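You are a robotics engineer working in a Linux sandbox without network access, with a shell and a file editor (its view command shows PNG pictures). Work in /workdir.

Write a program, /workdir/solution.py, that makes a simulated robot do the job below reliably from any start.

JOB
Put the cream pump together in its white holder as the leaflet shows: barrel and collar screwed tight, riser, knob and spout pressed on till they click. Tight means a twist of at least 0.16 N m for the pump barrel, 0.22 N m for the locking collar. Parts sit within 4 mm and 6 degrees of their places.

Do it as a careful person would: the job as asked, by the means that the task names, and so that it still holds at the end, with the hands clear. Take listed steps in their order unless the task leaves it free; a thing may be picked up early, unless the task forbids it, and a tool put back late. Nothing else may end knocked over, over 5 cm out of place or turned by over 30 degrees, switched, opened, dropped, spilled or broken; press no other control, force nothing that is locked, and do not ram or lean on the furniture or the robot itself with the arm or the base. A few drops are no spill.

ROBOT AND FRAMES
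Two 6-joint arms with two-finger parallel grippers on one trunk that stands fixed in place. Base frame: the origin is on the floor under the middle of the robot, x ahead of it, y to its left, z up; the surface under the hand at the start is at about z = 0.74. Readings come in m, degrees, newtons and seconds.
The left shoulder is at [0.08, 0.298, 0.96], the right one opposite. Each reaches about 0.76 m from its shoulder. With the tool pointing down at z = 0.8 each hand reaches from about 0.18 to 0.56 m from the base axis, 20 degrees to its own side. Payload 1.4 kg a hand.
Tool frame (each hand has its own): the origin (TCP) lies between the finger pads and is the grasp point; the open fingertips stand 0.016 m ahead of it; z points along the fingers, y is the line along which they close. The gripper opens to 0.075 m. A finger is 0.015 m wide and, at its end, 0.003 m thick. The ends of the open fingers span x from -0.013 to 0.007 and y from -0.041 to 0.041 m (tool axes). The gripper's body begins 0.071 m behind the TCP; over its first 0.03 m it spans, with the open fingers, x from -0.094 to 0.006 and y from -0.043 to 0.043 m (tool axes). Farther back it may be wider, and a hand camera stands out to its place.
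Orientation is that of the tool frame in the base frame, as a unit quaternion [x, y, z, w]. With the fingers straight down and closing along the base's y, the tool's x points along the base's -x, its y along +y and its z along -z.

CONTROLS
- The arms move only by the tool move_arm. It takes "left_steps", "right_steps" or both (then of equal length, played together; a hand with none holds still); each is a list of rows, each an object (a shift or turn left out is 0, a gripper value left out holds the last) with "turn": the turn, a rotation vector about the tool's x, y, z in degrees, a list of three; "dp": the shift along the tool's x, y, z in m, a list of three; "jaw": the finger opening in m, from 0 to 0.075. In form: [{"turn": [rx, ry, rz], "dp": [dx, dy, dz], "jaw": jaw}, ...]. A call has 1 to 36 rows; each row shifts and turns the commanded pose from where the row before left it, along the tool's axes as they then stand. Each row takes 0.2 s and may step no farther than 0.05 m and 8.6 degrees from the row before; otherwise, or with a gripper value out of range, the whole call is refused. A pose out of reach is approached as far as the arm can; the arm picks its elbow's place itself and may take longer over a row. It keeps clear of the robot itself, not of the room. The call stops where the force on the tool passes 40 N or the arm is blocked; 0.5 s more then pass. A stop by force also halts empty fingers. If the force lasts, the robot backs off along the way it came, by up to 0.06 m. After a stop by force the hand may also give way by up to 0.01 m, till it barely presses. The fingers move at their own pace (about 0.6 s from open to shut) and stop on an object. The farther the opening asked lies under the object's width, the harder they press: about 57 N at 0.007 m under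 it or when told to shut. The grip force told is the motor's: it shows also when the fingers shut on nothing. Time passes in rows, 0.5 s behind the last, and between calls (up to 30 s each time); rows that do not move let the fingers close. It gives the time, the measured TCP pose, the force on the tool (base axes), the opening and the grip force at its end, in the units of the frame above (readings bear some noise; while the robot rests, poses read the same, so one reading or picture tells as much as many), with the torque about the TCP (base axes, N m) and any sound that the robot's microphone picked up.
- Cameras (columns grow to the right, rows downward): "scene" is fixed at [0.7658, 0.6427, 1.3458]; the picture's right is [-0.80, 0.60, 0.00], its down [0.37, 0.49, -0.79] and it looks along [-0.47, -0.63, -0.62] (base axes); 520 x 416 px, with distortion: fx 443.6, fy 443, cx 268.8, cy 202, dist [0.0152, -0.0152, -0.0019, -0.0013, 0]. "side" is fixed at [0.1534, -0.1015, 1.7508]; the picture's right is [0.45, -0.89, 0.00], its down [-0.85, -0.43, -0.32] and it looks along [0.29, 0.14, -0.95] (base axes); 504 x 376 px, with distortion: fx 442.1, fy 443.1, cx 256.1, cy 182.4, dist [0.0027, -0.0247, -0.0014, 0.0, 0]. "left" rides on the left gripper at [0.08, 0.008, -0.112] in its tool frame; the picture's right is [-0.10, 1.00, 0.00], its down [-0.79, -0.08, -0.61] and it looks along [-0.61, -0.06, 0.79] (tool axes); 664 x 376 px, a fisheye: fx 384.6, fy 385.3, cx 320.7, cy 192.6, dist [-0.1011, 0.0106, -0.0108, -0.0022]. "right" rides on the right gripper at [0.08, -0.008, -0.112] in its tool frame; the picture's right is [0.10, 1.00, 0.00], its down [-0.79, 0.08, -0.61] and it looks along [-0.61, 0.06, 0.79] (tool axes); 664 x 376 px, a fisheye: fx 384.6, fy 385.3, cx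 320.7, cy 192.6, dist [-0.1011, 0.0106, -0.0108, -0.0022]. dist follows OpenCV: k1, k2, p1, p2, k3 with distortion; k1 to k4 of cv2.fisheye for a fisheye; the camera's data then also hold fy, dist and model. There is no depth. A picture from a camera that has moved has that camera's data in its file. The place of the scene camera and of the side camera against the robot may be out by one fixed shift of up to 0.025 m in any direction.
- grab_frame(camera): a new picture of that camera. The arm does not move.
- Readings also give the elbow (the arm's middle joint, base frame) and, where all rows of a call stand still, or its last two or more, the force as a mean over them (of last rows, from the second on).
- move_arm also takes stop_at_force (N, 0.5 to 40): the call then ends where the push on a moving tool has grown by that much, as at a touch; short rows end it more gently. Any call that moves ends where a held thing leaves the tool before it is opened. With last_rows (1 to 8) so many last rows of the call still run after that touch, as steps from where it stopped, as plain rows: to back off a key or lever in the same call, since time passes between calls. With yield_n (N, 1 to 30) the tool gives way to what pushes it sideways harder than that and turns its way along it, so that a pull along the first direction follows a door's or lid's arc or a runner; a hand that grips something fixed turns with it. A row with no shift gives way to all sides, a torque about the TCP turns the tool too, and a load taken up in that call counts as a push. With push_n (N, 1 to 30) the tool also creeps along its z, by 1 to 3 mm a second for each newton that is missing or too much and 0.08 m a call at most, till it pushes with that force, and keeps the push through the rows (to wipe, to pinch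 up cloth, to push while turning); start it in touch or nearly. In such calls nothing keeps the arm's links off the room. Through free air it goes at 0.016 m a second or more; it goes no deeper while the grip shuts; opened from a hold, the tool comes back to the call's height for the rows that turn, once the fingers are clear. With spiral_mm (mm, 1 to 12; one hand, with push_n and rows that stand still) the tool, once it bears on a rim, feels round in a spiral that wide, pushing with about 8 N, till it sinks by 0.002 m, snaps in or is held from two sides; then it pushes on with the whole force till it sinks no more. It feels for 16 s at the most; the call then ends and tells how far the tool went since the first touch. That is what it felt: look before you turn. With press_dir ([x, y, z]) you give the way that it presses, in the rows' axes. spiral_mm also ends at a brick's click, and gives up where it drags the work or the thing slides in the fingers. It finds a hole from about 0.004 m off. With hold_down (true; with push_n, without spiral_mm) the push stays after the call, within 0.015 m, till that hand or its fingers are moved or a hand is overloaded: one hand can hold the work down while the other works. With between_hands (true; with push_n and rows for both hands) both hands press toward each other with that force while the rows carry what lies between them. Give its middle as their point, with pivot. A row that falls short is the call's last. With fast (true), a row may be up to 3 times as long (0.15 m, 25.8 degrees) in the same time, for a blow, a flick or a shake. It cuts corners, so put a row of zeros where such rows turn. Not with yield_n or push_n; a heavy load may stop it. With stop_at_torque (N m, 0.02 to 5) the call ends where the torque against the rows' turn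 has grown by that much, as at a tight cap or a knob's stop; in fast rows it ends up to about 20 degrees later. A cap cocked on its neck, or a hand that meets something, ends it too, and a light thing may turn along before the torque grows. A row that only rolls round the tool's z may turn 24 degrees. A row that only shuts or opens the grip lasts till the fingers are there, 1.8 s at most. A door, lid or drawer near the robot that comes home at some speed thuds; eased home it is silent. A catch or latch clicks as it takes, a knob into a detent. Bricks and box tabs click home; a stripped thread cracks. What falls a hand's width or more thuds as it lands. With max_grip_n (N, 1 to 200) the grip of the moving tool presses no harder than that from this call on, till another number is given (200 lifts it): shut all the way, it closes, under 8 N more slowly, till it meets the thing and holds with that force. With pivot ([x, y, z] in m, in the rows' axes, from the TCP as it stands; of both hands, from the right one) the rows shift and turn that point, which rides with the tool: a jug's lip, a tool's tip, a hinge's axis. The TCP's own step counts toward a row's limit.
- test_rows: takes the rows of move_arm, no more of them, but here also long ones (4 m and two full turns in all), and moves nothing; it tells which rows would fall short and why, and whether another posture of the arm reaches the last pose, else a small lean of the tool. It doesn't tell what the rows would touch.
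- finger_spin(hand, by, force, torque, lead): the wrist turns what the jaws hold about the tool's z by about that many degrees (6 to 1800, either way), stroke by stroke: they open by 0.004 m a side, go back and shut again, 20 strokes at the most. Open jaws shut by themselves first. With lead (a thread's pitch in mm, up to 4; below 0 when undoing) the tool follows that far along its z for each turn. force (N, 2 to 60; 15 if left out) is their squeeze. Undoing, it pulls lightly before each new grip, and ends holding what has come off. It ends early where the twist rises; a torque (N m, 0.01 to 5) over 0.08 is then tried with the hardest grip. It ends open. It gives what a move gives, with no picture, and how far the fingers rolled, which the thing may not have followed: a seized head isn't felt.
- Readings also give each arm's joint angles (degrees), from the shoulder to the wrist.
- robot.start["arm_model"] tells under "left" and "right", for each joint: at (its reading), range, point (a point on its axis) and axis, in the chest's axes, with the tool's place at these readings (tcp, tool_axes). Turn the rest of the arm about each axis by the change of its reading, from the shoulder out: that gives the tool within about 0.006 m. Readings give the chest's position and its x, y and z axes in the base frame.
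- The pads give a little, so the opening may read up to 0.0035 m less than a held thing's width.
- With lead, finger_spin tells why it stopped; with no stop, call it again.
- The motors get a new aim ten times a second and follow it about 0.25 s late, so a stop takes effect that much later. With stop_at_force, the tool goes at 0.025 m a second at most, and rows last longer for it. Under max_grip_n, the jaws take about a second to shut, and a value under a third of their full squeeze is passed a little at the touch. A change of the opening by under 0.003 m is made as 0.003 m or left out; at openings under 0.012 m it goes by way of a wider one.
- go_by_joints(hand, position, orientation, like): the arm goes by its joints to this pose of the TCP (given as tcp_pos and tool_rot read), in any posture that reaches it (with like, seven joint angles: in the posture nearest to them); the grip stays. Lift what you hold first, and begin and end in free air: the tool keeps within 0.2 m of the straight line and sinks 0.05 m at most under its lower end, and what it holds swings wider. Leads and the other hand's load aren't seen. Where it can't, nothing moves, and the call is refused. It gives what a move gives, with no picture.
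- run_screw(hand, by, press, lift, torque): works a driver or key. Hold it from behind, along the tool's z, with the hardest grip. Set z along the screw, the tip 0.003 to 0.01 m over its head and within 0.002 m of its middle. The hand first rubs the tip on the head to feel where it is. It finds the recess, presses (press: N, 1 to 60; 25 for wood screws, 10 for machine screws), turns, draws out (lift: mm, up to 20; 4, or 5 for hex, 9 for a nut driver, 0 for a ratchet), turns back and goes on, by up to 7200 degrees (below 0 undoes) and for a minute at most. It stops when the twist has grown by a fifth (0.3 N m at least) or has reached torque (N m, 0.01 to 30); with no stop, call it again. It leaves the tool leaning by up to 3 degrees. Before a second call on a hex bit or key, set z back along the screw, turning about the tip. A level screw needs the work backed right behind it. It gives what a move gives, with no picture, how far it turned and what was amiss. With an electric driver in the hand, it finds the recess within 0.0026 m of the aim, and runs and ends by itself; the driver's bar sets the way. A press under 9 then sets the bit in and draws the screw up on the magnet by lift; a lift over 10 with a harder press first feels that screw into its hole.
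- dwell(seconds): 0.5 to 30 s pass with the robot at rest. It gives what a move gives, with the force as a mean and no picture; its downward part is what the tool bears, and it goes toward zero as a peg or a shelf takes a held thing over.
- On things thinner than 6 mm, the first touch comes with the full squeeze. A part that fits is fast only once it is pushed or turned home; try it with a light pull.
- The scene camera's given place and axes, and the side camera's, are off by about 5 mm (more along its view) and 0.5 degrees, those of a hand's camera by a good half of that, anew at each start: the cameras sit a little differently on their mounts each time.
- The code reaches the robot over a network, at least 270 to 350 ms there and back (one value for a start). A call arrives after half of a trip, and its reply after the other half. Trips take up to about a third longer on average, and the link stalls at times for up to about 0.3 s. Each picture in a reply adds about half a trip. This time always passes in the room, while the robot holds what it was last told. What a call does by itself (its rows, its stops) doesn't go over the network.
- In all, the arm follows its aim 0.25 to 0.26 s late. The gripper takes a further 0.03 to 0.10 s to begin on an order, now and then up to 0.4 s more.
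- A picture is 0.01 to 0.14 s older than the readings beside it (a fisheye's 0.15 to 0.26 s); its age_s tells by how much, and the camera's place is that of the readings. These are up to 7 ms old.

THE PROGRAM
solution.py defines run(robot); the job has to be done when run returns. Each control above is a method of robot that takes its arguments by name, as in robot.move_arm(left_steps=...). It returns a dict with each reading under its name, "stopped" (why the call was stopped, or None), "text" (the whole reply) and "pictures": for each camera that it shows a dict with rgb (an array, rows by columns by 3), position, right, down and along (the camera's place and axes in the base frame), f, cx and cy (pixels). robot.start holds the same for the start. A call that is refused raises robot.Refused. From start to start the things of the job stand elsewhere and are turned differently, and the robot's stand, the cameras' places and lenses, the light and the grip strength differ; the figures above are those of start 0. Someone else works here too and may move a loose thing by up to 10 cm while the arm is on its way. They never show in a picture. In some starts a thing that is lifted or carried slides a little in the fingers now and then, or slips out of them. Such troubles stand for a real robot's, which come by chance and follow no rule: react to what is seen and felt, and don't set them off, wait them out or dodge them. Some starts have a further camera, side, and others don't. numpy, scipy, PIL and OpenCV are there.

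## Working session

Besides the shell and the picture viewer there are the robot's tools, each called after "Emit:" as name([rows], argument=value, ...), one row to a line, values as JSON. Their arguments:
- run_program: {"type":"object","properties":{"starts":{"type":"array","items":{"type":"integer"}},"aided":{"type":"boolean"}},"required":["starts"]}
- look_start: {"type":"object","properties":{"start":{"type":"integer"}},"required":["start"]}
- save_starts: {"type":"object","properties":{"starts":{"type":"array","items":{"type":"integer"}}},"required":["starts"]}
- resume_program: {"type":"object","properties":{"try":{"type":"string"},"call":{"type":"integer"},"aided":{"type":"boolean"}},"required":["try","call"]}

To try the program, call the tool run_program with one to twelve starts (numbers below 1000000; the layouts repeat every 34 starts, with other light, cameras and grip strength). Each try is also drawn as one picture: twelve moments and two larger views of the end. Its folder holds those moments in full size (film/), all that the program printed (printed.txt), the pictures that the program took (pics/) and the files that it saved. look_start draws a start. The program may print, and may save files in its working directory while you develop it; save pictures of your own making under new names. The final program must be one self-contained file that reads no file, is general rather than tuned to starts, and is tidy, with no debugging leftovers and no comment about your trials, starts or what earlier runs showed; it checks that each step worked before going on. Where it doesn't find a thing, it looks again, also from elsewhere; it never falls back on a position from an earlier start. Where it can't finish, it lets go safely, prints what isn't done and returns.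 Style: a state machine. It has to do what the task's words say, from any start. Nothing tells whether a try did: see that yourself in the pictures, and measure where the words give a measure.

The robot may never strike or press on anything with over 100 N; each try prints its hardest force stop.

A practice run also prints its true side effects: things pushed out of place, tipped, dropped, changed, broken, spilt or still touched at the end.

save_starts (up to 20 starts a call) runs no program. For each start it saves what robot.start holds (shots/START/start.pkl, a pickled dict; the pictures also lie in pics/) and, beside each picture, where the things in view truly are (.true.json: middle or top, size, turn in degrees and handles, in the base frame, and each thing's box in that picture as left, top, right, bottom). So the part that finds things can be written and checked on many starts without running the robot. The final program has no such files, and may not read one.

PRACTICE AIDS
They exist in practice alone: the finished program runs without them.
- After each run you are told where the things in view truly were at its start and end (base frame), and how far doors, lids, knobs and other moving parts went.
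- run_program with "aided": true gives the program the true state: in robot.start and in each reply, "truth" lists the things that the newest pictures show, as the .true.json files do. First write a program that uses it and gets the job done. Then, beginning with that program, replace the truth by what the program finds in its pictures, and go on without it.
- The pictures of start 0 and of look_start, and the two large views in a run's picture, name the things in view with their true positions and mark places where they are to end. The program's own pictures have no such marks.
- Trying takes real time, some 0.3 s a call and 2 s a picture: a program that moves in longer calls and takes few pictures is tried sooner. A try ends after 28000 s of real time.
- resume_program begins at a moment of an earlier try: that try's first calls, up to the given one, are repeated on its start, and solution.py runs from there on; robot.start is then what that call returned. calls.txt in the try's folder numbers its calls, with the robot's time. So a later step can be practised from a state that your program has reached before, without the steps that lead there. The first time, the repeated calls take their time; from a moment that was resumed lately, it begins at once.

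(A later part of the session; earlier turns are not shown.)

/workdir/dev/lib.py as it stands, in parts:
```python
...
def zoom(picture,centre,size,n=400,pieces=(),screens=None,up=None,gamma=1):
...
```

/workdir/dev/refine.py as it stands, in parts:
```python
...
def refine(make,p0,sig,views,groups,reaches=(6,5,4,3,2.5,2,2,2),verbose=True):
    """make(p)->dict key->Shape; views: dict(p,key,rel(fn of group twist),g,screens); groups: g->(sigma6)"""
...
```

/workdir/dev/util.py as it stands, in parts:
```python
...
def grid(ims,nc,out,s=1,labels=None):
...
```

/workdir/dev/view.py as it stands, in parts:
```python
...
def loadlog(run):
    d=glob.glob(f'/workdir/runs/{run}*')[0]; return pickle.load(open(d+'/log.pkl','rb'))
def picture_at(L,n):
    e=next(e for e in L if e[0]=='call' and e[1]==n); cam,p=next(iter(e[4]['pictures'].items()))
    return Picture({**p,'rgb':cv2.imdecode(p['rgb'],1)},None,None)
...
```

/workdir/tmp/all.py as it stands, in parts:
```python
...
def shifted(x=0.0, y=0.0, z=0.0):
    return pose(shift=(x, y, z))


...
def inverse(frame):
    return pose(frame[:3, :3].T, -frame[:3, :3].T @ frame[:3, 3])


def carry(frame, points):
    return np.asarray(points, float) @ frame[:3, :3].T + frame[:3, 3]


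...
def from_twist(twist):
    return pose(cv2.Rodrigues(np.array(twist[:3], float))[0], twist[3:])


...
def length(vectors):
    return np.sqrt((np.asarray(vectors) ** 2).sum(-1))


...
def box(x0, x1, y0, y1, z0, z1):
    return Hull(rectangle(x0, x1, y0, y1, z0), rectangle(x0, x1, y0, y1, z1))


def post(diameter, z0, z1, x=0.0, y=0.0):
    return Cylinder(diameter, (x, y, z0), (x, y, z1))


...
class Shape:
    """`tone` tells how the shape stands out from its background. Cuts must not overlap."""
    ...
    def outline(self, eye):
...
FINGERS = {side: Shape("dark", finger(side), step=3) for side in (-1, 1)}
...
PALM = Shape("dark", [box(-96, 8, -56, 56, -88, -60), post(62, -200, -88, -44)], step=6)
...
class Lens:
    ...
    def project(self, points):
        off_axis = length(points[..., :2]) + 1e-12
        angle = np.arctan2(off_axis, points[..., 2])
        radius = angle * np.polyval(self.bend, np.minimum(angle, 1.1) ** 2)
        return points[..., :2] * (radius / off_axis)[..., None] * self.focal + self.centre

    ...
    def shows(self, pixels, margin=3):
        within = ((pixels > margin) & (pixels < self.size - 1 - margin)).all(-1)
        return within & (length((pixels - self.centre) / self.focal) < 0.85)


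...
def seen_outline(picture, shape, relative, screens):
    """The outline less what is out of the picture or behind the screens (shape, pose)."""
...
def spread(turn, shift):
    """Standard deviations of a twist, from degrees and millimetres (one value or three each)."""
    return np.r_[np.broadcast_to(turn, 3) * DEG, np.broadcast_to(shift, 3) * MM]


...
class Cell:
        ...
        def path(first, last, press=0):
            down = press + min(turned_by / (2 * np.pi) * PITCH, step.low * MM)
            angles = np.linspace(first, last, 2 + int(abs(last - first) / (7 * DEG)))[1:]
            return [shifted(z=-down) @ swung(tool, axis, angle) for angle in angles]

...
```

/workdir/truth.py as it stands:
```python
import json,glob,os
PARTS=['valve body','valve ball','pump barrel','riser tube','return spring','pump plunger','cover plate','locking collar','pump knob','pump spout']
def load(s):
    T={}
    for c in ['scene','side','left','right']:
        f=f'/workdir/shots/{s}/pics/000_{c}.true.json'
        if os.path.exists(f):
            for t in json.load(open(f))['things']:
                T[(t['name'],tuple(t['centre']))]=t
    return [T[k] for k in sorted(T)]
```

```bash
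cd /workdir && cat build.sh dev/hooks.py dev/xbase.py dev/x4.py dev/view.py dev/lib.py dev/refine.py dev/t9.py
```

```text
#!/bin/sh
# ./build.sh -> final ; ./build.sh dev/x.py -> with hooks and that run()
cd /workdir
if [ -z "$1" ]; then cat src/*.py > solution.py; else cat src/*.py dev/hooks.py "$@" > solution.py; fi
python -c "import solution" && wc -l solution.py
# ---- dev hooks ----
import pickle, time, traceback
LOG=[]; CALLS=[0]
def note(*a):
    print(CALLS[0],*a); LOG.append(('note',CALLS[0],' '.join(map(str,a))))
class Spy:
    def __init__(s,robot): s._r=robot; s.start=robot.start; s.Refused=robot.Refused; s.truth=robot.start.get('truth')
    def __getattr__(s,name):
        if name.startswith('_'): raise AttributeError(name)
        f=getattr(s._r,name)
        def g(**k):
            r=f(**k); CALLS[0]+=1
            if r.get('truth') is not None: s.truth=r['truth']
            rr={a:b for a,b in r.items() if a!='pictures'}
            if r.get('pictures'): rr['pictures']={c:{**p,'rgb':cv2.imencode('.png',p['rgb'])[1]} for c,p in r['pictures'].items()}
            LOG.append(('call',CALLS[0],name,k,rr))
            extra=[l for l in r['text'].splitlines() if not l.startswith(('left_','right_','chest','time_s','left joints','right joints'))]
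            if name!='grab_frame' and (extra or r.get('stopped')): note('  >',name,r.get('stopped'),' | '.join(extra)[:300])
            return r
        return g
_match=World.match
def match_logged(self,hand,picture,things,*a,**k):
    before=[seen(hand.camera,t) for t in things]; fits=_match(self,hand,picture,things,*a,**k)
    for t,b,fit in zip(things,before,fits): LOG.append(('fit',CALLS[0],hand.name,t.name,b,fit.relative,fit.share,fit.expected,hand.camera.pose(),hand.gap,hand.pose(),seen(hand.camera,t)))
    return fits
World.match=match_logged
def save_log(): pickle.dump(LOG,open('log.pkl','wb'))
def snapshot(name,obj):
    pickle.dump(obj,open(f'snap_{name}.pkl','wb')); note('SNAP',name)
np.set_printoptions(precision=2,suppress=True,linewidth=200)
TN={'valve body':'body','pump barrel':'barrel','riser tube':'riser','return spring':'spring','pump plunger':'plunger','cover plate':'cover','locking collar':'collar','pump knob':'knob','pump spout':'spout'}
def named(truth):
    out={}
    for t in truth:
        if t['name'] in TN: out[TN[t['name']]]=t
        elif t['name']=='valve ball': out['second ball' if 'first ball' in out else 'first ball']=t
        elif t['name']=='drying board': out['left board' if t['centre'][1]>0 else 'right board']=t
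    return out
def aid(c,truth):
    for n,t in named(truth).items():
        th=c.things[n]; R=turned(EZ,t['yaw']*DEG)
        if 'board' in n: th.reset(None,shifted(*t['centre'][:2],0.748)@R); th.doubt((0.02,0.02,0.5),(0.4,0.4,0.05))
        else: th.reset(None,shifted(*t['centre'])@R@shifted(*-th.shape.centre)); th.doubt((t['tilt']+.1,t['tilt']+.1,1),(.6,.6,.6))
        th.known=True
def survey(c,robot):
    for arm in c.arms:
        h=arm.hand; c.world.match_fingers(h,Picture(robot.start['pictures'][arm.name],h.joints,h.gap))
        arm.jaws(0.014); c.world.match_fingers(h,arm.picture())
        for q in SURVEY:
            arm.follow(joint_line(h.posture(),q*(h.side,1,1,1,h.side,h.side)))
            c.look(arm)
        arm.follow(joint_line(h.posture(),arm.parking))
def state(arm,tag=''):
    r=arm.reply; n=arm.name; lag=arm.command[:3,3]-arm.hand.reading[:3,3]
    note(tag,n[0],'tcp',arm.hand.pose()[:3,3]*1e3,'lag',lag*1e3,'F',np.array(r.get(n+'_mean force',r[n+'_force'])),'T',np.array(r[n+'_wrist_torque']),'gap %.1f %.0fN'%(arm.hand.gap*1e3,r[n+'_finger_force']))
def tr(robot,*names):
    for t in robot.truth or []:
        if any(n in t['name'] for n in names): note('   truth',t['name'],t['centre'],t['yaw'],t['tilt'],t['foot_top_z'])
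def rel(a,b):
    return to_twist(inverse(a)@b)/spread(1,1)
def freeze(c,name):
    R=c.arms[0].robot
    for a in c.arms: a.robot=None; a.reply={k:v for k,v in a.reply.items() if k!='pictures'}
    import io
    class P(pickle.Pickler):
        def persistent_id(s,o):
            if isinstance(o,Shape) or (isinstance(o,type) and o.__module__==Shape.__module__):
                for k,v in globals().items():
                    if v is o: return k
            return None
    with open(f'snap_{name}.pkl','wb') as f: P(f).dump(c)
    for a in c.arms: a.robot=R
    note('SNAP',name)
def thaw(path,robot):
    class U(pickle.Unpickler):
        def persistent_load(s,k): return globals()[k]
        def find_class(s,m,n): return globals()[n] if n in globals() and not m.startswith(('numpy','builtins')) else super().find_class(m,n)
    c=U(open(path,'rb')).load()
    for a in c.arms: a.robot=robot
    return c
def run(robot):
    robot=Spy(robot)
    try: experiment(robot)
    except Exception: note(traceback.format_exc()[-900:])
    save_log()
def resume(robot,path):
    c=thaw('/workdir/runs/'+path,robot); return c
def down(arm): return (-arm.hand.pose()[2,:3]).tolist()
def still(arm,n=1,**k):
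    r=arm.play([arm.command],rest=n-1,**k); return r
def truth_of(c,robot,*names):
    c.arms[0].robot.grab_frame(camera='scene'); tr(robot,*names)
def refit(c,arm,thing,turn=3,shift=2):
    b=thing.local.copy(); thing.loosen(spread(turn,shift),arm.hand.pose()); f=c.look(arm,thing)[0]; note('   in hand',f and '%.2f'%f.share,rel(b,thing.local))
def spiral(radius,pitch,step):
    a=np.sqrt(np.arange(0,(2*np.pi*radius/pitch)**2,4*np.pi*step/pitch)); return np.c_[np.cos(a),np.sin(a),0*a]*(a*pitch/2/np.pi)[:,None]
def both_look(c,*things):
    for a in c.arms:
        f=c.look(a,*things); note(a.name,[x and '%.2f/%.0f'%(x.share,x.expected) for x in f],rel(things[0].pose(),things[-1].pose()))
def let_go(c,arm,parent,local,sd=(0.3,0.4)):
    thing=arm.load; arm.jaws(arm.hand.gap+0.01); arm.load=None; thing.reset(parent,local); thing.doubt(*sd)
    arm.glide(shifted(z=0.025)@arm.hand.pose(),step=0.008)
def bring(c,thing,goal,h=0.03):
    plan=c.plan_carry(thing,goal); arm=plan.arm; t=goal@plan.grasp.tool
    note(thing.name,'cost %.1f'%plan.cost,arm.name,'tilt %.0f'%(angle_between(t[:3,2],-EZ)/DEG),plan.grasp.point*1e3,arm.hand.kinematics.solve(plan.goal@plan.grasp.tool)/DEG)
    c.pick(arm,thing,plan.grasp); state(arm,'picked'); refit(c,arm,thing,0.1,0.1)
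    arm.travel(arm.posture_for(c.tool_for(thing,shifted(z=h)@plan.goal)))
    return arm,plan.goal
def ring(place,r,z0,z1): return carry(place,np.vstack([round_about(1,0.8)*r*MM+EZ*z*MM for z in (z0,z1)]))
Cell.note=staticmethod(note)
_look=Cell.look
def look_logged(c,arm,*things):
    f=_look(c,arm,*things)
    if len(things)==2: note('   ',arm.name[0],['%.2f/%.0f'%(x.share,x.expected) for x in f],to_twist(seen(*things))[3:]/MM)
    return f
Cell.look=look_logged
_feel=Cell.feel
def feel_logged(c,arm,step):
    note('  feel at',rel(c.seat_of(step),c.things[step.part].pose()).round(1),'strain',(arm.strain()/MM).round(1)); r=_feel(c,arm,step); note('  ->',r,rel(c.seat_of(step),c.things[step.part].pose()).round(1)); return r
Cell.feel=feel_logged
STEP={s.part:s for s in STEPS}
TRUE={v:k for k,v in TN.items()}
def hover(c,robot,name):
    step=STEP[name]; thing=c.things[name]; base=c.things[step.base]; h=(step.clear+4)*MM
    plan=c.plan_carry(thing,c.seat_of(step)@shifted(z=step.low*MM),h-step.low*MM+0.015); arm=plan.arm; t=plan.goal@plan.grasp.tool
    note(name,'cost %.1f'%plan.cost,arm.name,'tilt %.0f'%(angle_between(t[:3,2],-EZ)/DEG),plan.grasp.point*1e3,(arm.hand.kinematics.solve(t)/DEG).round())
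    c.pick(arm,thing,plan.grasp); c.look(arm,thing)
    arm.travel(arm.posture_for(c.tool_for(thing,shifted(z=h-step.low*MM+0.015)@plan.goal))); thing.loosen(spread((0.3,2,0.3),(2,0.1,2)),arm.hand.pose())
    eyes=[arm]
    if thing.shape is not BALL:
        c.watch(arm.partner,ring(c.seat_of(step),20,step.clear-25,step.clear+25),[base,thing]); eyes=[arm,arm.partner]
    c.align(arm,step,h,eyes); tr(robot,TRUE.get(name,'ball')); return arm
def finish(c,robot,arm,name):
    step=STEP[name]; thing=c.things[name]; base=c.things[step.base]
    c.lower(arm,step); note('lowered',rel(c.seat_of(step),thing.pose()).round(1),(arm.strain()/MM).round(1))
    if step.means=='screw': arm.partner.park(); c.screw(arm,step)
    if step.means=='press': c.press(arm,step)
    c.release(arm); thing.reset(base,shifted(*np.multiply(step.seat,MM))); thing.doubt(.3,(.3,.3,1.5))
    c.look(arm,base,thing); truth_of(c,robot,TRUE.get(name,'ball'),'body'); arm.partner.park()
def experiment(robot):
    c=resume(robot,'026_start0/snap_plunger.pkl'); T=c.things
    for n in ('cover','collar','knob','spout'):
        arm=hover(c,robot,n); freeze(c,n+'_hover')
        finish(c,robot,arm,n); freeze(c,n)
"view.py RUN call[,call..] [thing|-] [size]: overlays of logged fits (red=before, green/magenta=after)"
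from lib import *
def loadlog(run):
    d=glob.glob(f'/workdir/runs/{run}*')[0]; return pickle.load(open(d+'/log.pkl','rb'))
def picture_at(L,n):
    e=next(e for e in L if e[0]=='call' and e[1]==n); cam,p=next(iter(e[4]['pictures'].items()))
    return Picture({**p,'rgb':cv2.imdecode(p['rgb'],1)},None,None)
def draw(L,n,focus=None,size=None,px=480,plain=False):
    p=picture_at(L,n); F=[e for e in L if e[0]=='fit' and e[1]==n]
    lab=f'{n} '+' '.join(f'{e[3][:6]}:{e[6]:.2f}' for e in F)
    if not F: return p.rgb,lab
    hand=inverse(F[0][8])@F[0][10]; scr=[(PALM,hand)]+[(FINGERS[s],hand@shifted(y=s*F[0][9]/2)) for s in (-1,1)]
    e=next((e for e in F if e[3]==focus),F[-1]); sh=SHAPES[e[3]]
    if focus=='-':
        im=cv2.resize(p.rgb,None,fx=1.4,fy=1.4,interpolation=cv2.INTER_CUBIC)
        for e in F:
            o=seen_outline(p,SHAPES[e[3]],e[5],scr)
            for u in (p.project(carry(e[5],o.points))+.5)*1.4-.5: cv2.circle(im,tuple((u*16).astype(int)),12,(0,255,0) if e[6]>0.4 else (255,0,0),-1,cv2.LINE_AA,4)
        return im,lab
    return zoom(p,carry(e[5],sh.centre),size or sh.radius*2.3,px,[] if plain else [(SHAPES[f[3]],f[5]) for f in F],scr+[(SHAPES[f[3]],f[5]) for f in F],F[0][8][2,:3],0.7),lab
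if __name__=='__main__':
    L=loadlog(sys.argv[1]); focus=sys.argv[3] if len(sys.argv)>3 else None; size=float(sys.argv[4]) if len(sys.argv)>4 else None
    R=[draw(L,int(n.rstrip('p')),focus,size,plain=n.endswith('p')) for n in sys.argv[2].split(',')]
    grid([r[0] for r in R],2 if focus=='-' else 4,'/workdir/tmp/a.png',1,[r[1] for r in R])
import glob,sys,pickle,time,os
sys.path.insert(0,'/workdir'); sys.path.insert(0,'/workdir/dev')
os.environ.setdefault('OMP_NUM_THREADS','1'); os.environ.setdefault('OPENBLAS_NUM_THREADS','1')
open('/workdir/tmp/all.py','w').write(''.join(open(_f).read() for _f in sorted(glob.glob('/workdir/src/*.py')))); exec(compile(open('/workdir/tmp/all.py').read(),'/workdir/tmp/all.py','exec'))
from util import grid,crop
from truth import load
np.set_printoptions(precision=3,suppress=True,linewidth=170)
def start_of(s): return pickle.load(open(f'/workdir/shots/{s%34}/start.pkl','rb'))
def arrive(W,e):
    "feed a log entry's readings to the hands; returns hand, picture"
    for n,h in W.hands.items():
        if n==e['cam']: tool=camera_pose(e['pic'])@inverse(h.mount)
        else: tool=pose(Rotation.from_quat(e['r'][n+'_tool_rot']).as_matrix(),e['r'][n+'_tcp_pos'])
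        h.arrive(tool,e['r'][n+'_finger_gap'])
    h=W.hands[e['cam']]; return h,Picture(e['pic'],h.joints,h.gap)
def zoom(picture,centre,size,n=400,pieces=(),screens=None,up=None,gamma=1):
    "pinhole crop round a camera-frame point with outlines of (shape, relative) drawn"
    D=length(centre); z=centre/D; x=unit(np.cross(z,up)) if up is not None else unit(np.cross(EY,z)); R=np.c_[x,np.cross(z,x),z]; f=n*D/size
    X,Y=np.meshgrid(np.arange(n)-n/2,np.arange(n)-n/2); u=picture.project(np.stack([X/f,Y/f,np.ones_like(X)],-1)@R.T).astype(np.float32)
    im=cv2.remap(picture.rgb,u[...,0],u[...,1],cv2.INTER_CUBIC)
    if gamma!=1: im=(255*(im/255.)**gamma).astype(np.uint8)
    for sh,rel in pieces:
        o=seen_outline(picture,sh,rel,[s for s in (screens or []) if not (s[0] is sh and np.allclose(s[1],rel,atol=2e-2))])
        P=carry(rel,o.points)@R
        for p,out in zip(P[:,:2]/P[:,2:]*f+n/2,o.outer): cv2.circle(im,tuple(np.clip(p*16,-9999,99999).round().astype(int)),14,(0,255,0) if out else (255,0,255),-1,cv2.LINE_AA,4)
    return im
TN={'valve body':'body','pump barrel':'barrel','riser tube':'riser','return spring':'spring','pump plunger':'plunger','cover plate':'cover','locking collar':'collar','pump knob':'knob','pump spout':'spout'}
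def named(truth):
    out={}
    for t in truth:
        if t['name'] in TN: out[TN[t['name']]]=t
        elif t['name']=='valve ball': out['second ball' if 'first ball' in out else 'first ball']=t
        elif t['name']=='drying board': out['left board' if t['centre'][1]>0 else 'right board']=t
    return out
def fit_outline(p,sh,rel,prior,scr):
    f,=fit_outlines(p,[(sh,rel,scr)],prior); return f if f.expected>1 else None
def rel(a,b): return to_twist(inverse(a)@b)/spread(1,1)
from lib import *
from scipy.spatial import cKDTree
def refine(make,p0,sig,views,groups,reaches=(6,5,4,3,2.5,2,2,2),verbose=True):
    """make(p)->dict key->Shape; views: dict(p,key,rel(fn of group twist),g,screens); groups: g->(sigma6)"""
    p=np.array(p0,float); sig=np.broadcast_to(np.array(sig,float),p.shape); G=list(groups); X={g:np.zeros(6) for g in G}; k=len(p)
    for reach in reaches:
        S=make(p); Sp=[make(p+0.25*np.eye(k)[j]) for j in range(k)]
        n=k+6*len(G); A=np.zeros((n,n)); b=np.zeros(n); tot=[0,0,0]
        A[:k,:k]=np.diag(1/sig**2); b[:k]=(p0-p)/sig**2
        for i,g in enumerate(G):
            sl=slice(k+6*i,k+6*i+6); A[sl,sl]=np.diag(1/groups[g]**2); b[sl]=-X[g]/groups[g]**2
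        for v in views:
            sh=S[v['key']]; rel=v['rel'](X[v['g']]); scr=v['screens'](S,X[v['g']]) if callable(v['screens']) else v['screens']
            o=seen_outline(v['p'],sh,rel,scr)
            if 'keep' in v: o=o[v['keep'](o)]
            if len(o)<8: continue
            t=Trace(v['p'],sh,o,rel); t.search(reach); blur=reach/2.5
            sh_=t.affinity(np.zeros((1,6)),blur)[0]**2; sh_/=sh_.sum(-1,keepdims=True)+0.05; w=sh_.sum(-1); r=(sh_*t.offsets).sum(-1)/(w+1e-9); w=w*t.weights/max(blur,.7)**2
            J=np.zeros((len(o),k+6)); eye=inverse(rel)[:3,3]; rate=t.jacobian[:,3:]
            for j in range(k):
                q=Sp[j][v['key']].outline(eye); d,ix=cKDTree(np.c_[q.points,q.normals*0.004]).query(np.c_[o.points,o.normals*0.004])
                dd=q.points[ix]-o.points; dd-=q.ways[ix]*(dd*q.ways[ix]).sum(1)[:,None]
                J[:,j]=np.where(length(dd)<0.0006,(dd*rate).sum(1)/0.25,0)
            D=np.array([to_twist(inverse(rel)@v['rel'](X[v['g']]+1e-5*e))/1e-5 for e in np.eye(6)]).T
            J[:,k:]=t.jacobian@D; i=G.index(v['g']); ix=np.r_[:k,k+6*i:k+6*i+6]
            A[np.ix_(ix,ix)]+=(J.T*w)@J; b[ix]+=(J.T*w)@r; tot[0]+=t.support(np.zeros((1,6)))[0]; tot[1]+=t.weights.sum()
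            v['share']=t.support(np.zeros((1,6)))[0]/t.weights.sum()
        d=np.linalg.solve(A,b); p+=d[:k]
        for i,g in enumerate(G): X[g]+=d[k+6*i:k+6*i+6]
    if verbose: print('share %.3f'%(tot[0]/tot[1]),'\n p ',p.round(2),'\n sd',np.sqrt(np.diag(np.linalg.inv(A))[:k]).round(2))
    return p,X
from refine import *
V,P=pickle.load(open('tmp/views0.pkl','rb')); T=named(load(0))
def S(*a,**k): return {0:Shape(*a,**k)}
M={
'body':(lambda p:S('dark',[box(-55,p[0],-p[1],p[1],0,p[3]),box(p[0],55,-p[2],p[2],0,p[3]),post(p[4],p[3],p[5],p[10]),post(p[7],p[3],p[8],p[11])],[post(p[6],15,p[5],p[10]),post(p[9],22,p[8],p[11])]),[-3,26,18,20,32,30,16,33,40,23,-29,37],1.5),
'barrel':(lambda p:S('plain',[post(p[0],0,p[1]),post(p[2],p[1],p[3])],[post(34,0,10),post(p[4],12,p[3])]),[40.5,86,34,101,28],[.4,2,1,.4,1]),
'riser':(lambda p:S('plain',[post(p[0],0,p[1]),post(p[2],p[1],p[3])],[post(p[4],0,p[3])]),[22,108,16,121,10],[.3,2,1,.3,1]),
'cover':(lambda p:S('plain',[box(-60,60,-p[0],p[0],p[1],p[2]),box(-60,60,-p[0],3-p[0],0,p[1]),box(-60,60,p[0]-3,p[0],0,p[1])],[post(p[3],p[1],p[2],p[5]),post(p[4],p[1],p[2],p[6])]),[28,10,13,36,24,-29,37],[.3,1,.3,1,1,2,2]),
'collar':(lambda p:S('dark',[post(p[0],0,p[1])],[post(35,0,p[3]),post(p[2],p[3],p[1])]),[48.5,20,16,15],[.5,.3,1,2]),
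'knob':(lambda p:S('red',[post(p[0],0,p[1]),post(p[2],p[1],p[3])]),[28,15,36,24],[2,2,.3,.3]),
'plunger':(lambda p:S('plain',[post(p[0],0,p[1]),post(p[2],p[1],p[3]),post(p[4],p[3],p[7])],marks=[post(p[0],p[5],p[6])]),[25.6,14,13.8,65,8,4.5,9.5,75],[.3,.5,1,2,1,.5,.5,.3]),
'spout':(lambda p:S('dark',[post(p[0],0,p[1]),Cylinder(p[2],(0,0,p[3]),(0,-p[6],p[3])),Cylinder(p[2],(0,2-p[6],p[3]),(0,-p[4],p[7]-2)),post(p[2],p[5],p[7],0,-p[4])]),[24.4,28,10.3,22.4,56,7,50,17],[.5,.5,2,2,2,3,2,2]),
'holder':(lambda p:S('plain',[box(-p[0],p[1],-p[2],p[2],-8,0),box(-p[3],p[4],-p[5],p[5],0,p[12]),box(p[4],p[6],-p[7],p[7],0,p[12])],[box(-p[8],p[9],-p[10],p[10],0,p[12]),box(p[9],p[8],-p[11],p[11],0,p[12])],step=3),[69,69,40,66,8,37,66,29,56,-2,27,19,10],2),
}
for name in sys.argv[1].split(','):
    make,p0,sig=M[name]; sh=make(np.array(p0,float))[0]; views=[];groups={}
    pose0=P[name]
    if name=='holder': pose0=shifted(*eval(sys.argv[2]),0.748)@turned(EZ,-90*DEG)
    for v in V:
        rel=inverse(v['C'])@pose0; c=carry(rel,sh.centre)
        if c[2]>0 and length(c)<(0.22 if v['id'][0]=='004' else 0.26) and v['p'].shows(v['p'].project(c),30):
            if len(seen_outline(v['p'],sh,rel,v['screens'][name]))<0.5*len(sh.outline(inverse(rel)[:3,3])): continue
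            views.append(dict(p=v['p'],key=0,g=v['id'],rel=lambda x,rel=rel:rel@from_twist(x),screens=v['screens'][name],up=v['C'][2,:3])); groups[v['id']]=spread(0.5 if name!='body' else 5,1.0)
    views=[v for v in views if v['g'][0]=='005' or name!='plunger']
    print(name,len(views))
    p,X=refine(make,np.array(p0,float),sig,views,groups,(12,10,8,6,5,4,3,2.5,2,2))
    print(' mean pose delta',np.median([x/spread(1,1) for x in X.values()],0))
    sh=make(p)[0]; views.sort(key=lambda v:length(v['rel'](np.zeros(6))[:3,3])); ims=[]
    for v in views[:8]:
        rel=v['rel'](X[v['g']]); ims.append(zoom(v['p'],carry(rel,sh.centre),sh.radius*2.1,400,[(sh,rel)],v['screens'],v['up'],0.6 if sh.tone=='dark' else 1))
    pickle.dump(ims,open(f'tmp/ims_{name}.pkl','wb'))
```

```bash
cd /workdir && ls runs && cat runs/027_start0/printed.txt | cut -c1-200 | head -50; python - <<'E'
import sys; sys.path.insert(0,'.')
from truth import load
for t in load(0): print(t['name'],t.get('centre'),t.get('size'),t.get('yaw'),t.get('tilt'))
E
```

```text
003_start0
004_start0
004_start17
005_start0
005_start24
006_start0
007_start0
008_start0
009_start0
010_start0
011_start0
012_start0
013_start0
014_start0
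015_start0
016_start0
017_start0
018_start0
019_start0
020_start0
021_start0
022_start0
023_start0
024_start0
025_start0
026_start0
027_start0
replay
0 cover cost 3.8 right tilt 30 [3. 0. 8.] [ 31.  48.  64.  52. -26. -56.]
14     r ['0.43/2', '0.45/204'] [  5.65   7.89 170.88]
15     l ['0.78/4', '0.72/82'] [  5.56   8.04 170.57]
21     r ['0.53/3', '0.46/200'] [ -0.74   0.09 153.34]
22     l ['0.78/4', '0.71/96'] [ -1.4   -0.02 153.04]
25     r ['0.62/2', '0.46/200'] [ -1.02   0.98 154.17]
26     l ['0.79/4', '0.70/95'] [ -1.32   0.91 154.05]
29     r ['0.54/3', '0.46/202'] [ -0.62   0.58 153.2 ]
30     l ['0.79/4', '0.70/96'] [ -0.85   0.54 153.22]
33    truth cover plate [0.49, 0.0, 0.909] -90.0 0 [0.902, 0.916]
33 SNAP cover_hover
38   feel at [ 0.2  0.3 -0.2 -1.   0.  31. ] strain [-0.4  0.7  5.3]
46   -> False [-0.   0.7 -0.4  0.4  2.2 31.4]
46 Traceback (most recent call last):
  File "solution.py", line 1613, in run
    try: experiment(robot)
         ~~~~~~~~~~^^^^^^^
  File "solution.py", line 1674, in experiment
    finish(c,robot,arm,n); freeze(c,n)
    ~~~~~~^^^^^^^^^^^^^^^
  File "solution.py", line 1665, in finish
    c.lower(arm,step); note('lowered',rel(c.seat_of(step),thing.pose()).round(1),(arm.strain()/MM).round(1))
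    ~~~~~~~^^^^^^^^^^
  File "solution.py", line 1447, in lower
    raise Setback(f"the {step.part} does not go in")
<run_path>.Setback: the cover does not go in

cover plate [0.347, -0.291, 0.754] [0.12, 0.056, 0.013] 133.0 0
drying board [0.403, -0.248, 0.76] [0.24, 0.2, 0.039] -81.0 0
drying board [0.448, 0.245, 0.752] [0.24, 0.2, 0.024] -90.0 0
green plug [0.3, 0.558, 0.747] [0.014, 0.014, 0.068] -90.0 90
locking collar [0.6, 0.008, 0.75] [0.049, 0.049, 0.02] -3.0 0
pump barrel [0.465, 0.327, 0.798] [0.041, 0.041, 0.101] -75.0 0
pump knob [0.596, -0.149, 0.752] [0.036, 0.036, 0.024] 122.0 0
pump plunger [0.62, 0.127, 0.777] [0.026, 0.026, 0.075] 12.0 0
pump spout [0.465, -0.313, 0.779] [0.025, 0.074, 0.028] -81.0 1
red plug [0.384, 0.558, 0.747] [0.014, 0.014, 0.068] -90.0 90
return spring [0.296, 0.065, 0.767] [0.024, 0.024, 0.055] -22.0 0
riser tube [0.452, -0.24, 0.808] [0.022, 0.022, 0.121] -81.0 0
valve ball [0.406, 0.387, 0.747] [0.014, 0.014, 0.014] 130.0 0
valve ball [0.53, 0.302, 0.755] [0.014, 0.014, 0.014] 159.0 0
valve body [0.329, 0.316, 0.767] [0.11, 0.052, 0.041] -8.0 6
yellow price ticket [0.45, -0.729, 0.77] [0.032, 0.003, 0.04] -90.0 0
```

```bash
cd /workdir/dev && python - <<'E'
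from view import *
L=loadlog('027')
for e in L:
    if e[0]=='fit' and e[3]=='cover': print(e[1],e[2],'%.2f %.0f'%(e[6],e[7]), (length(e[5][:3,3])*1e3).round())
E
```

```text
2 right 0.72 121 171.0
4 right 0.60 199 152.0
6 right 0.56 205 147.0
10 right 0.52 200 146.0
14 right 0.45 204 145.0
15 left 0.72 82 243.0
21 right 0.46 200 146.0
22 left 0.71 96 232.0
25 right 0.46 200 146.0
26 left 0.70 95 233.0
29 right 0.46 202 145.0
30 left 0.70 96 233.0
```

```bash
cd /workdir/dev && python view.py 027 2p,2,30p,30,29p,29 cover 0.15 && python -c "
import cv2; print(cv2.imread('/workdir/tmp/a.png').shape)"
```

```text
(960, 1920, 3)
```

View /workdir/tmp/a.png

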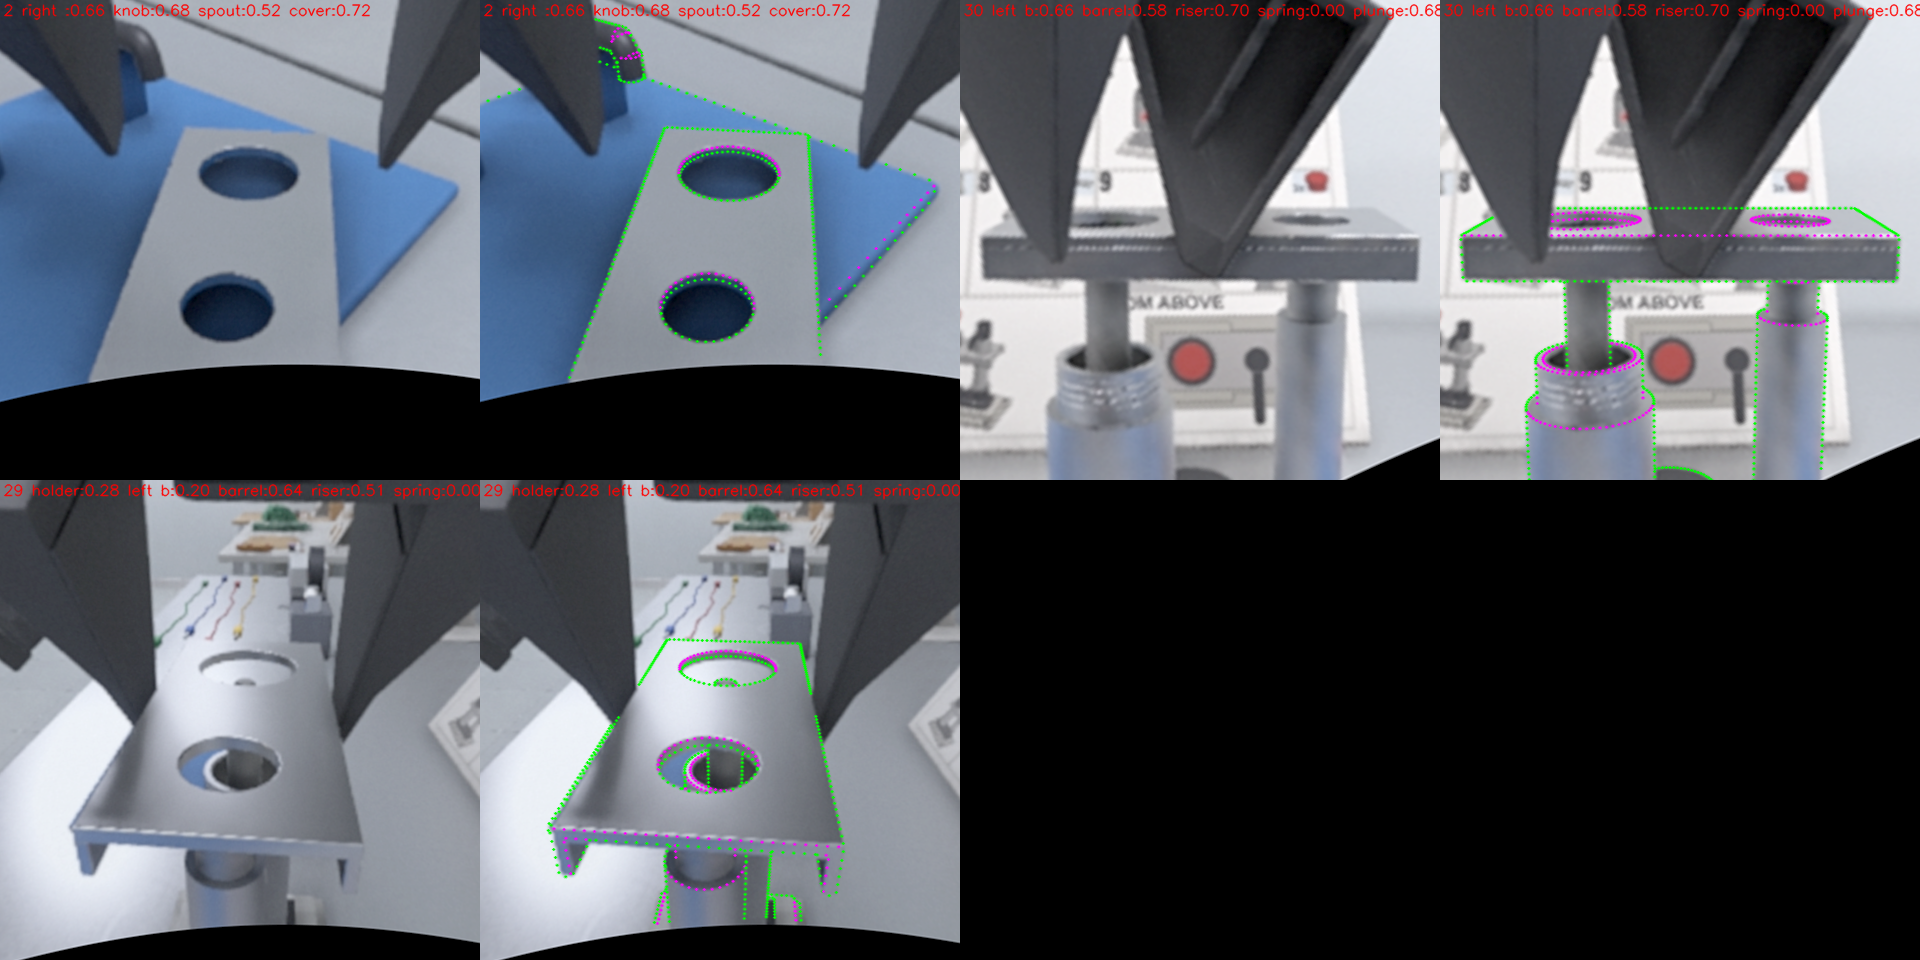

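```bash
cd /workdir/dev && cat > t26.py <<'E'
from refine import *
from view import loadlog,picture_at
V,P=pickle.load(open('/workdir/tmp/views0.pkl','rb'))
def S(*a,**k): return {0:Shape(*a,**k)}
make=lambda p:S('plain',[box(-60+p[8],60+p[8],-p[0],p[0],p[1],p[2]),box(-60+p[8],60+p[8],-p[0],p[7]-p[0],0,p[1]),box(-60+p[8],60+p[8],p[0]-p[7],p[0],0,p[1])],[post(p[3],p[1],p[2],-29),post(p[4],p[1],p[2],p[6])])
p0=[28,10,13,35,24,-29,35,3,0.5]; sig=[.2,.5,.2,1,1,.01,.5,.7,1]
views=[];groups={}; sh=make(np.array(p0,float))[0]
for v in V:
    rel=inverse(v['C'])@P['cover']; c=carry(rel,sh.centre)
    if c[2]>0 and length(c)<0.26 and v['p'].shows(v['p'].project(c),30):
        if len(seen_outline(v['p'],sh,rel,v['screens']['cover']))<0.5*len(sh.outline(inverse(rel)[:3,3])): continue
        views.append(dict(p=v['p'],key=0,g=v['id'],rel=lambda x,rel=rel:rel@from_twist(x),screens=v['screens']['cover'],up=v['C'][2,:3])); groups[v['id']]=spread(0.5,1.0)
L=loadlog('027')
for e in L:
    if e[0]=='fit' and e[3]=='cover' and e[1] in (2,4,6,10,14,15,21,22):
        hand=inverse(e[8])@e[10]; scr=[(PALM,hand)]+[(FINGERS[s],hand@shifted(y=s*e[9]/2)) for s in (-1,1)]
        g=('027',e[1]); views.append(dict(p=picture_at(L,e[1]),key=0,g=g,rel=lambda x,rel=e[5]:rel@from_twist(x),screens=scr,up=e[8][2,:3])); groups[g]=spread(1.5,2.0)
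print(len(views))
p,X=refine(make,np.array(p0,float),sig,views,groups,(8,6,5,4,3,2.5,2,2,2))
for v in views: print(v['g'],'%.2f'%v['share'],(X[v['g']]/spread(1,1)).round(1))
sh=make(p)[0]; ims=[]
for v in views[-8:]:
    rel=v['rel'](X[v['g']]); ims.append(zoom(v['p'],carry(rel,sh.centre),0.13,480,[(sh,rel)],v['screens'],v['up'],1))
grid(ims,4,'/workdir/tmp/a.png',1)
E
python t26.py
```

```text
Traceback (most recent call last):
  File "/workdir/dev/t26.py", line 10, in <module>
    if c[2]>0 and length(c)<0.26 and v['p'].shows(v['p'].project(c),30):
                                                  ~~~~~~~~~~~~~~^^^
  File "/workdir/tmp/all.py", line 380, in project
    radius = angle * np.polyval(self.bend, np.minimum(angle, 1.1) ** 2)
                                ^^^^^^^^^
AttributeError: 'Picture' object has no attribute 'bend'
```

View /workdir/tmp/a.png

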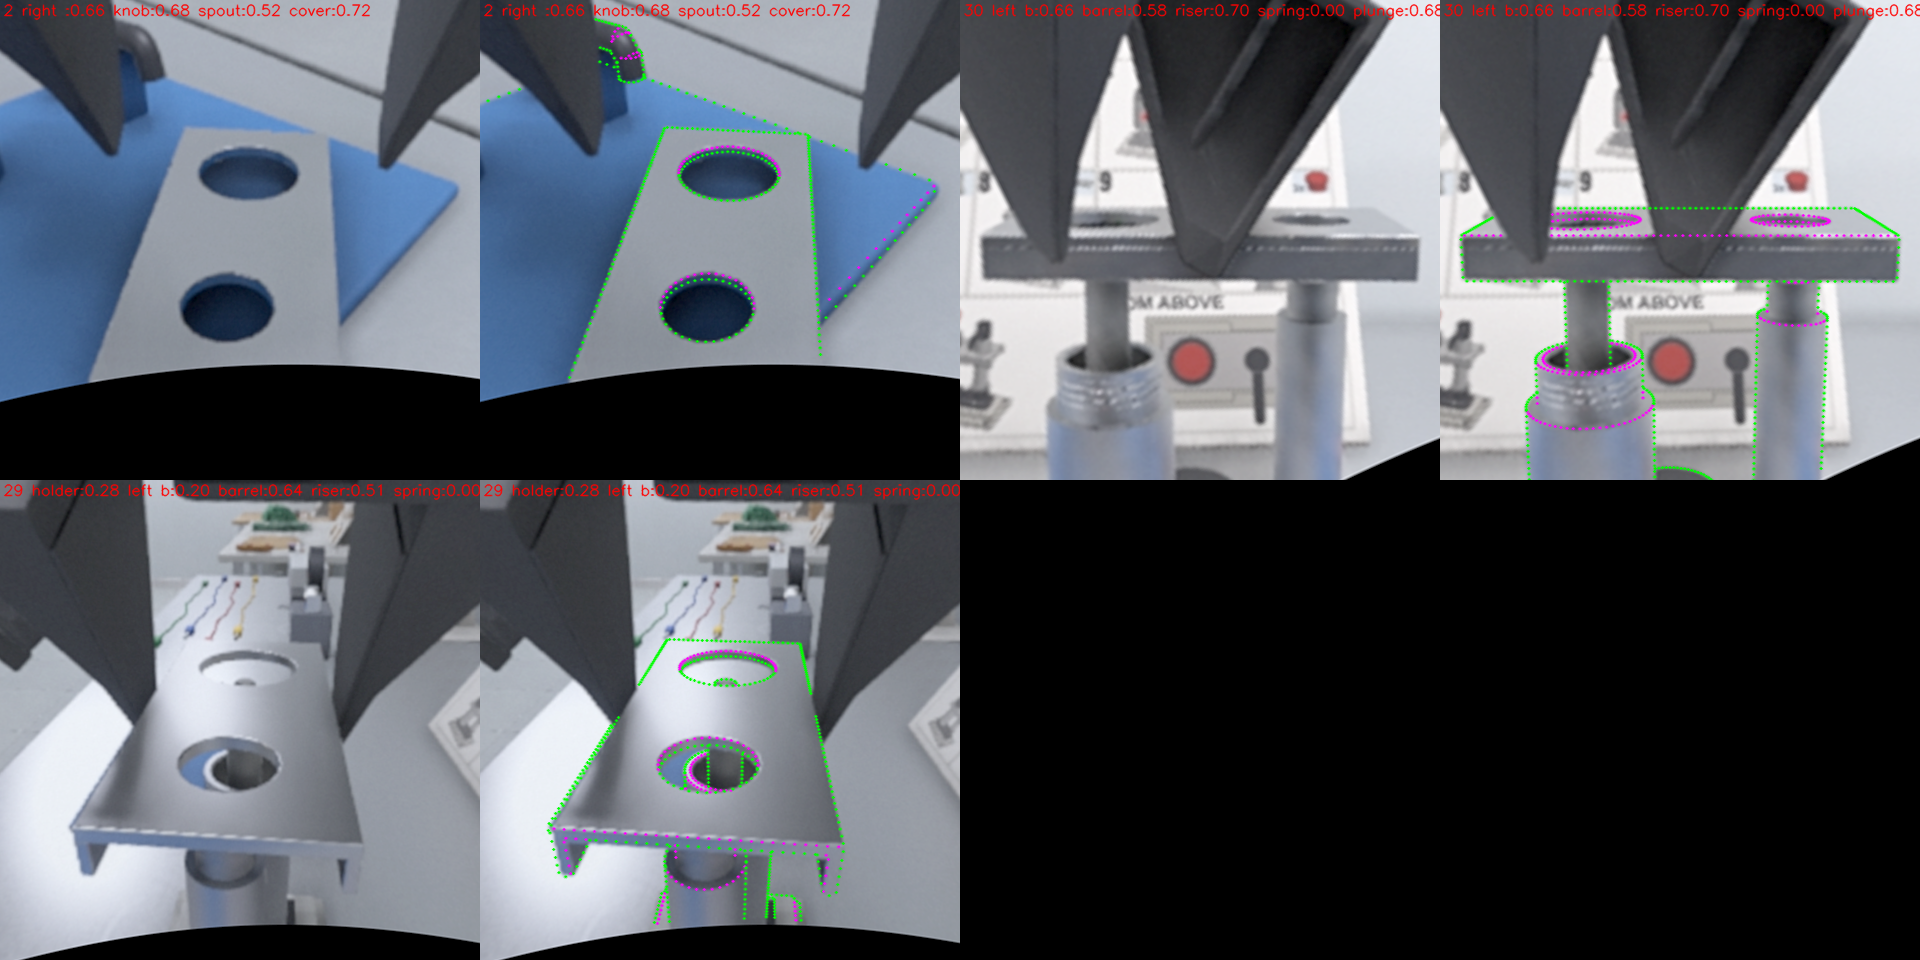

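```bash
cd /workdir/dev && python - <<'E'
from lib import *
V,P=pickle.load(open('/workdir/tmp/views0.pkl','rb'))
print({k:type(v).__name__ for k,v in V[0]['p'].__dict__.items()}, V[0].keys()); print(V[0]['p'].__dict__.get('dist'))
E
```

```text
{'rgb': 'ndarray', 'joints': 'ndarray', 'gap': 'float', 'focal': 'ndarray', 'centre': 'ndarray', 'lens': 'ndarray', 'size': 'ndarray'} dict_keys(['id', 'p', 'C', 'screens'])
None
```

```bash
cd /workdir/dev && python - <<'E'
from lib import *
V,P=pickle.load(open('/workdir/tmp/views0.pkl','rb'))
print(V[0]['p'].lens)
for v in V:
    l=v['p'].lens; v['p'].bend=np.r_[l[::-1],1] if len(l)==4 else l
pickle.dump((V,P),open('/workdir/tmp/views0.pkl','wb'))
E
python t26.py
```

```text
[-0.002 -0.011  0.011 -0.101  1.   ]
14
share 0.628 
 p  [ 28.1    9.26  12.83  34.82  23.91 -29.    35.37   2.72   0.74] 
 sd [0.05 0.07 0.06 0.08 0.06 0.01 0.07 0.04 0.07]
('005', 32) 0.24 [ 0.2  0.4  0.2 -2.1  1.   2.8]
('005', 33) 0.71 [-0.2  0.1  0.2 -1.3  4.1  2. ]
('005', 34) 0.63 [-0.5  0.1 -0.2 -1.8  0.3  0.1]
('005', 35) 0.68 [ 0.8  0.1 -0.1 -0.8  3.   2.6]
('005', 44) 0.74 [-0.5  0.7  0.3 -1.9  4.2  1.1]
('005', 46) 0.70 [-0.1 -0.1  0.7 -2.6  3.8  1.2]
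('027', 2) 0.80 [ 0.1 -0.3  0.1 -0.   0.   0. ]
('027', 4) 0.66 [-0.   0.  -0.   0.2  0.   0.1]
('027', 6) 0.64 [ 0.1  0.  -0.   0.3  0.   0.1]
('027', 10) 0.62 [-0.   0.1  0.   0.3  0.   0.1]
('027', 14) 0.56 [ 0.5 -0.   0.1  0.2  0.   0. ]
('027', 15) 0.65 [ 0.   0.  -0.3  0.7  1.3 -0.2]
('027', 21) 0.58 [ 0.1  0.   0.1  0.5 -0.   0.2]
('027', 22) 0.67 [0.4 0.2 0.4 0.2 0.2 0.1]
```

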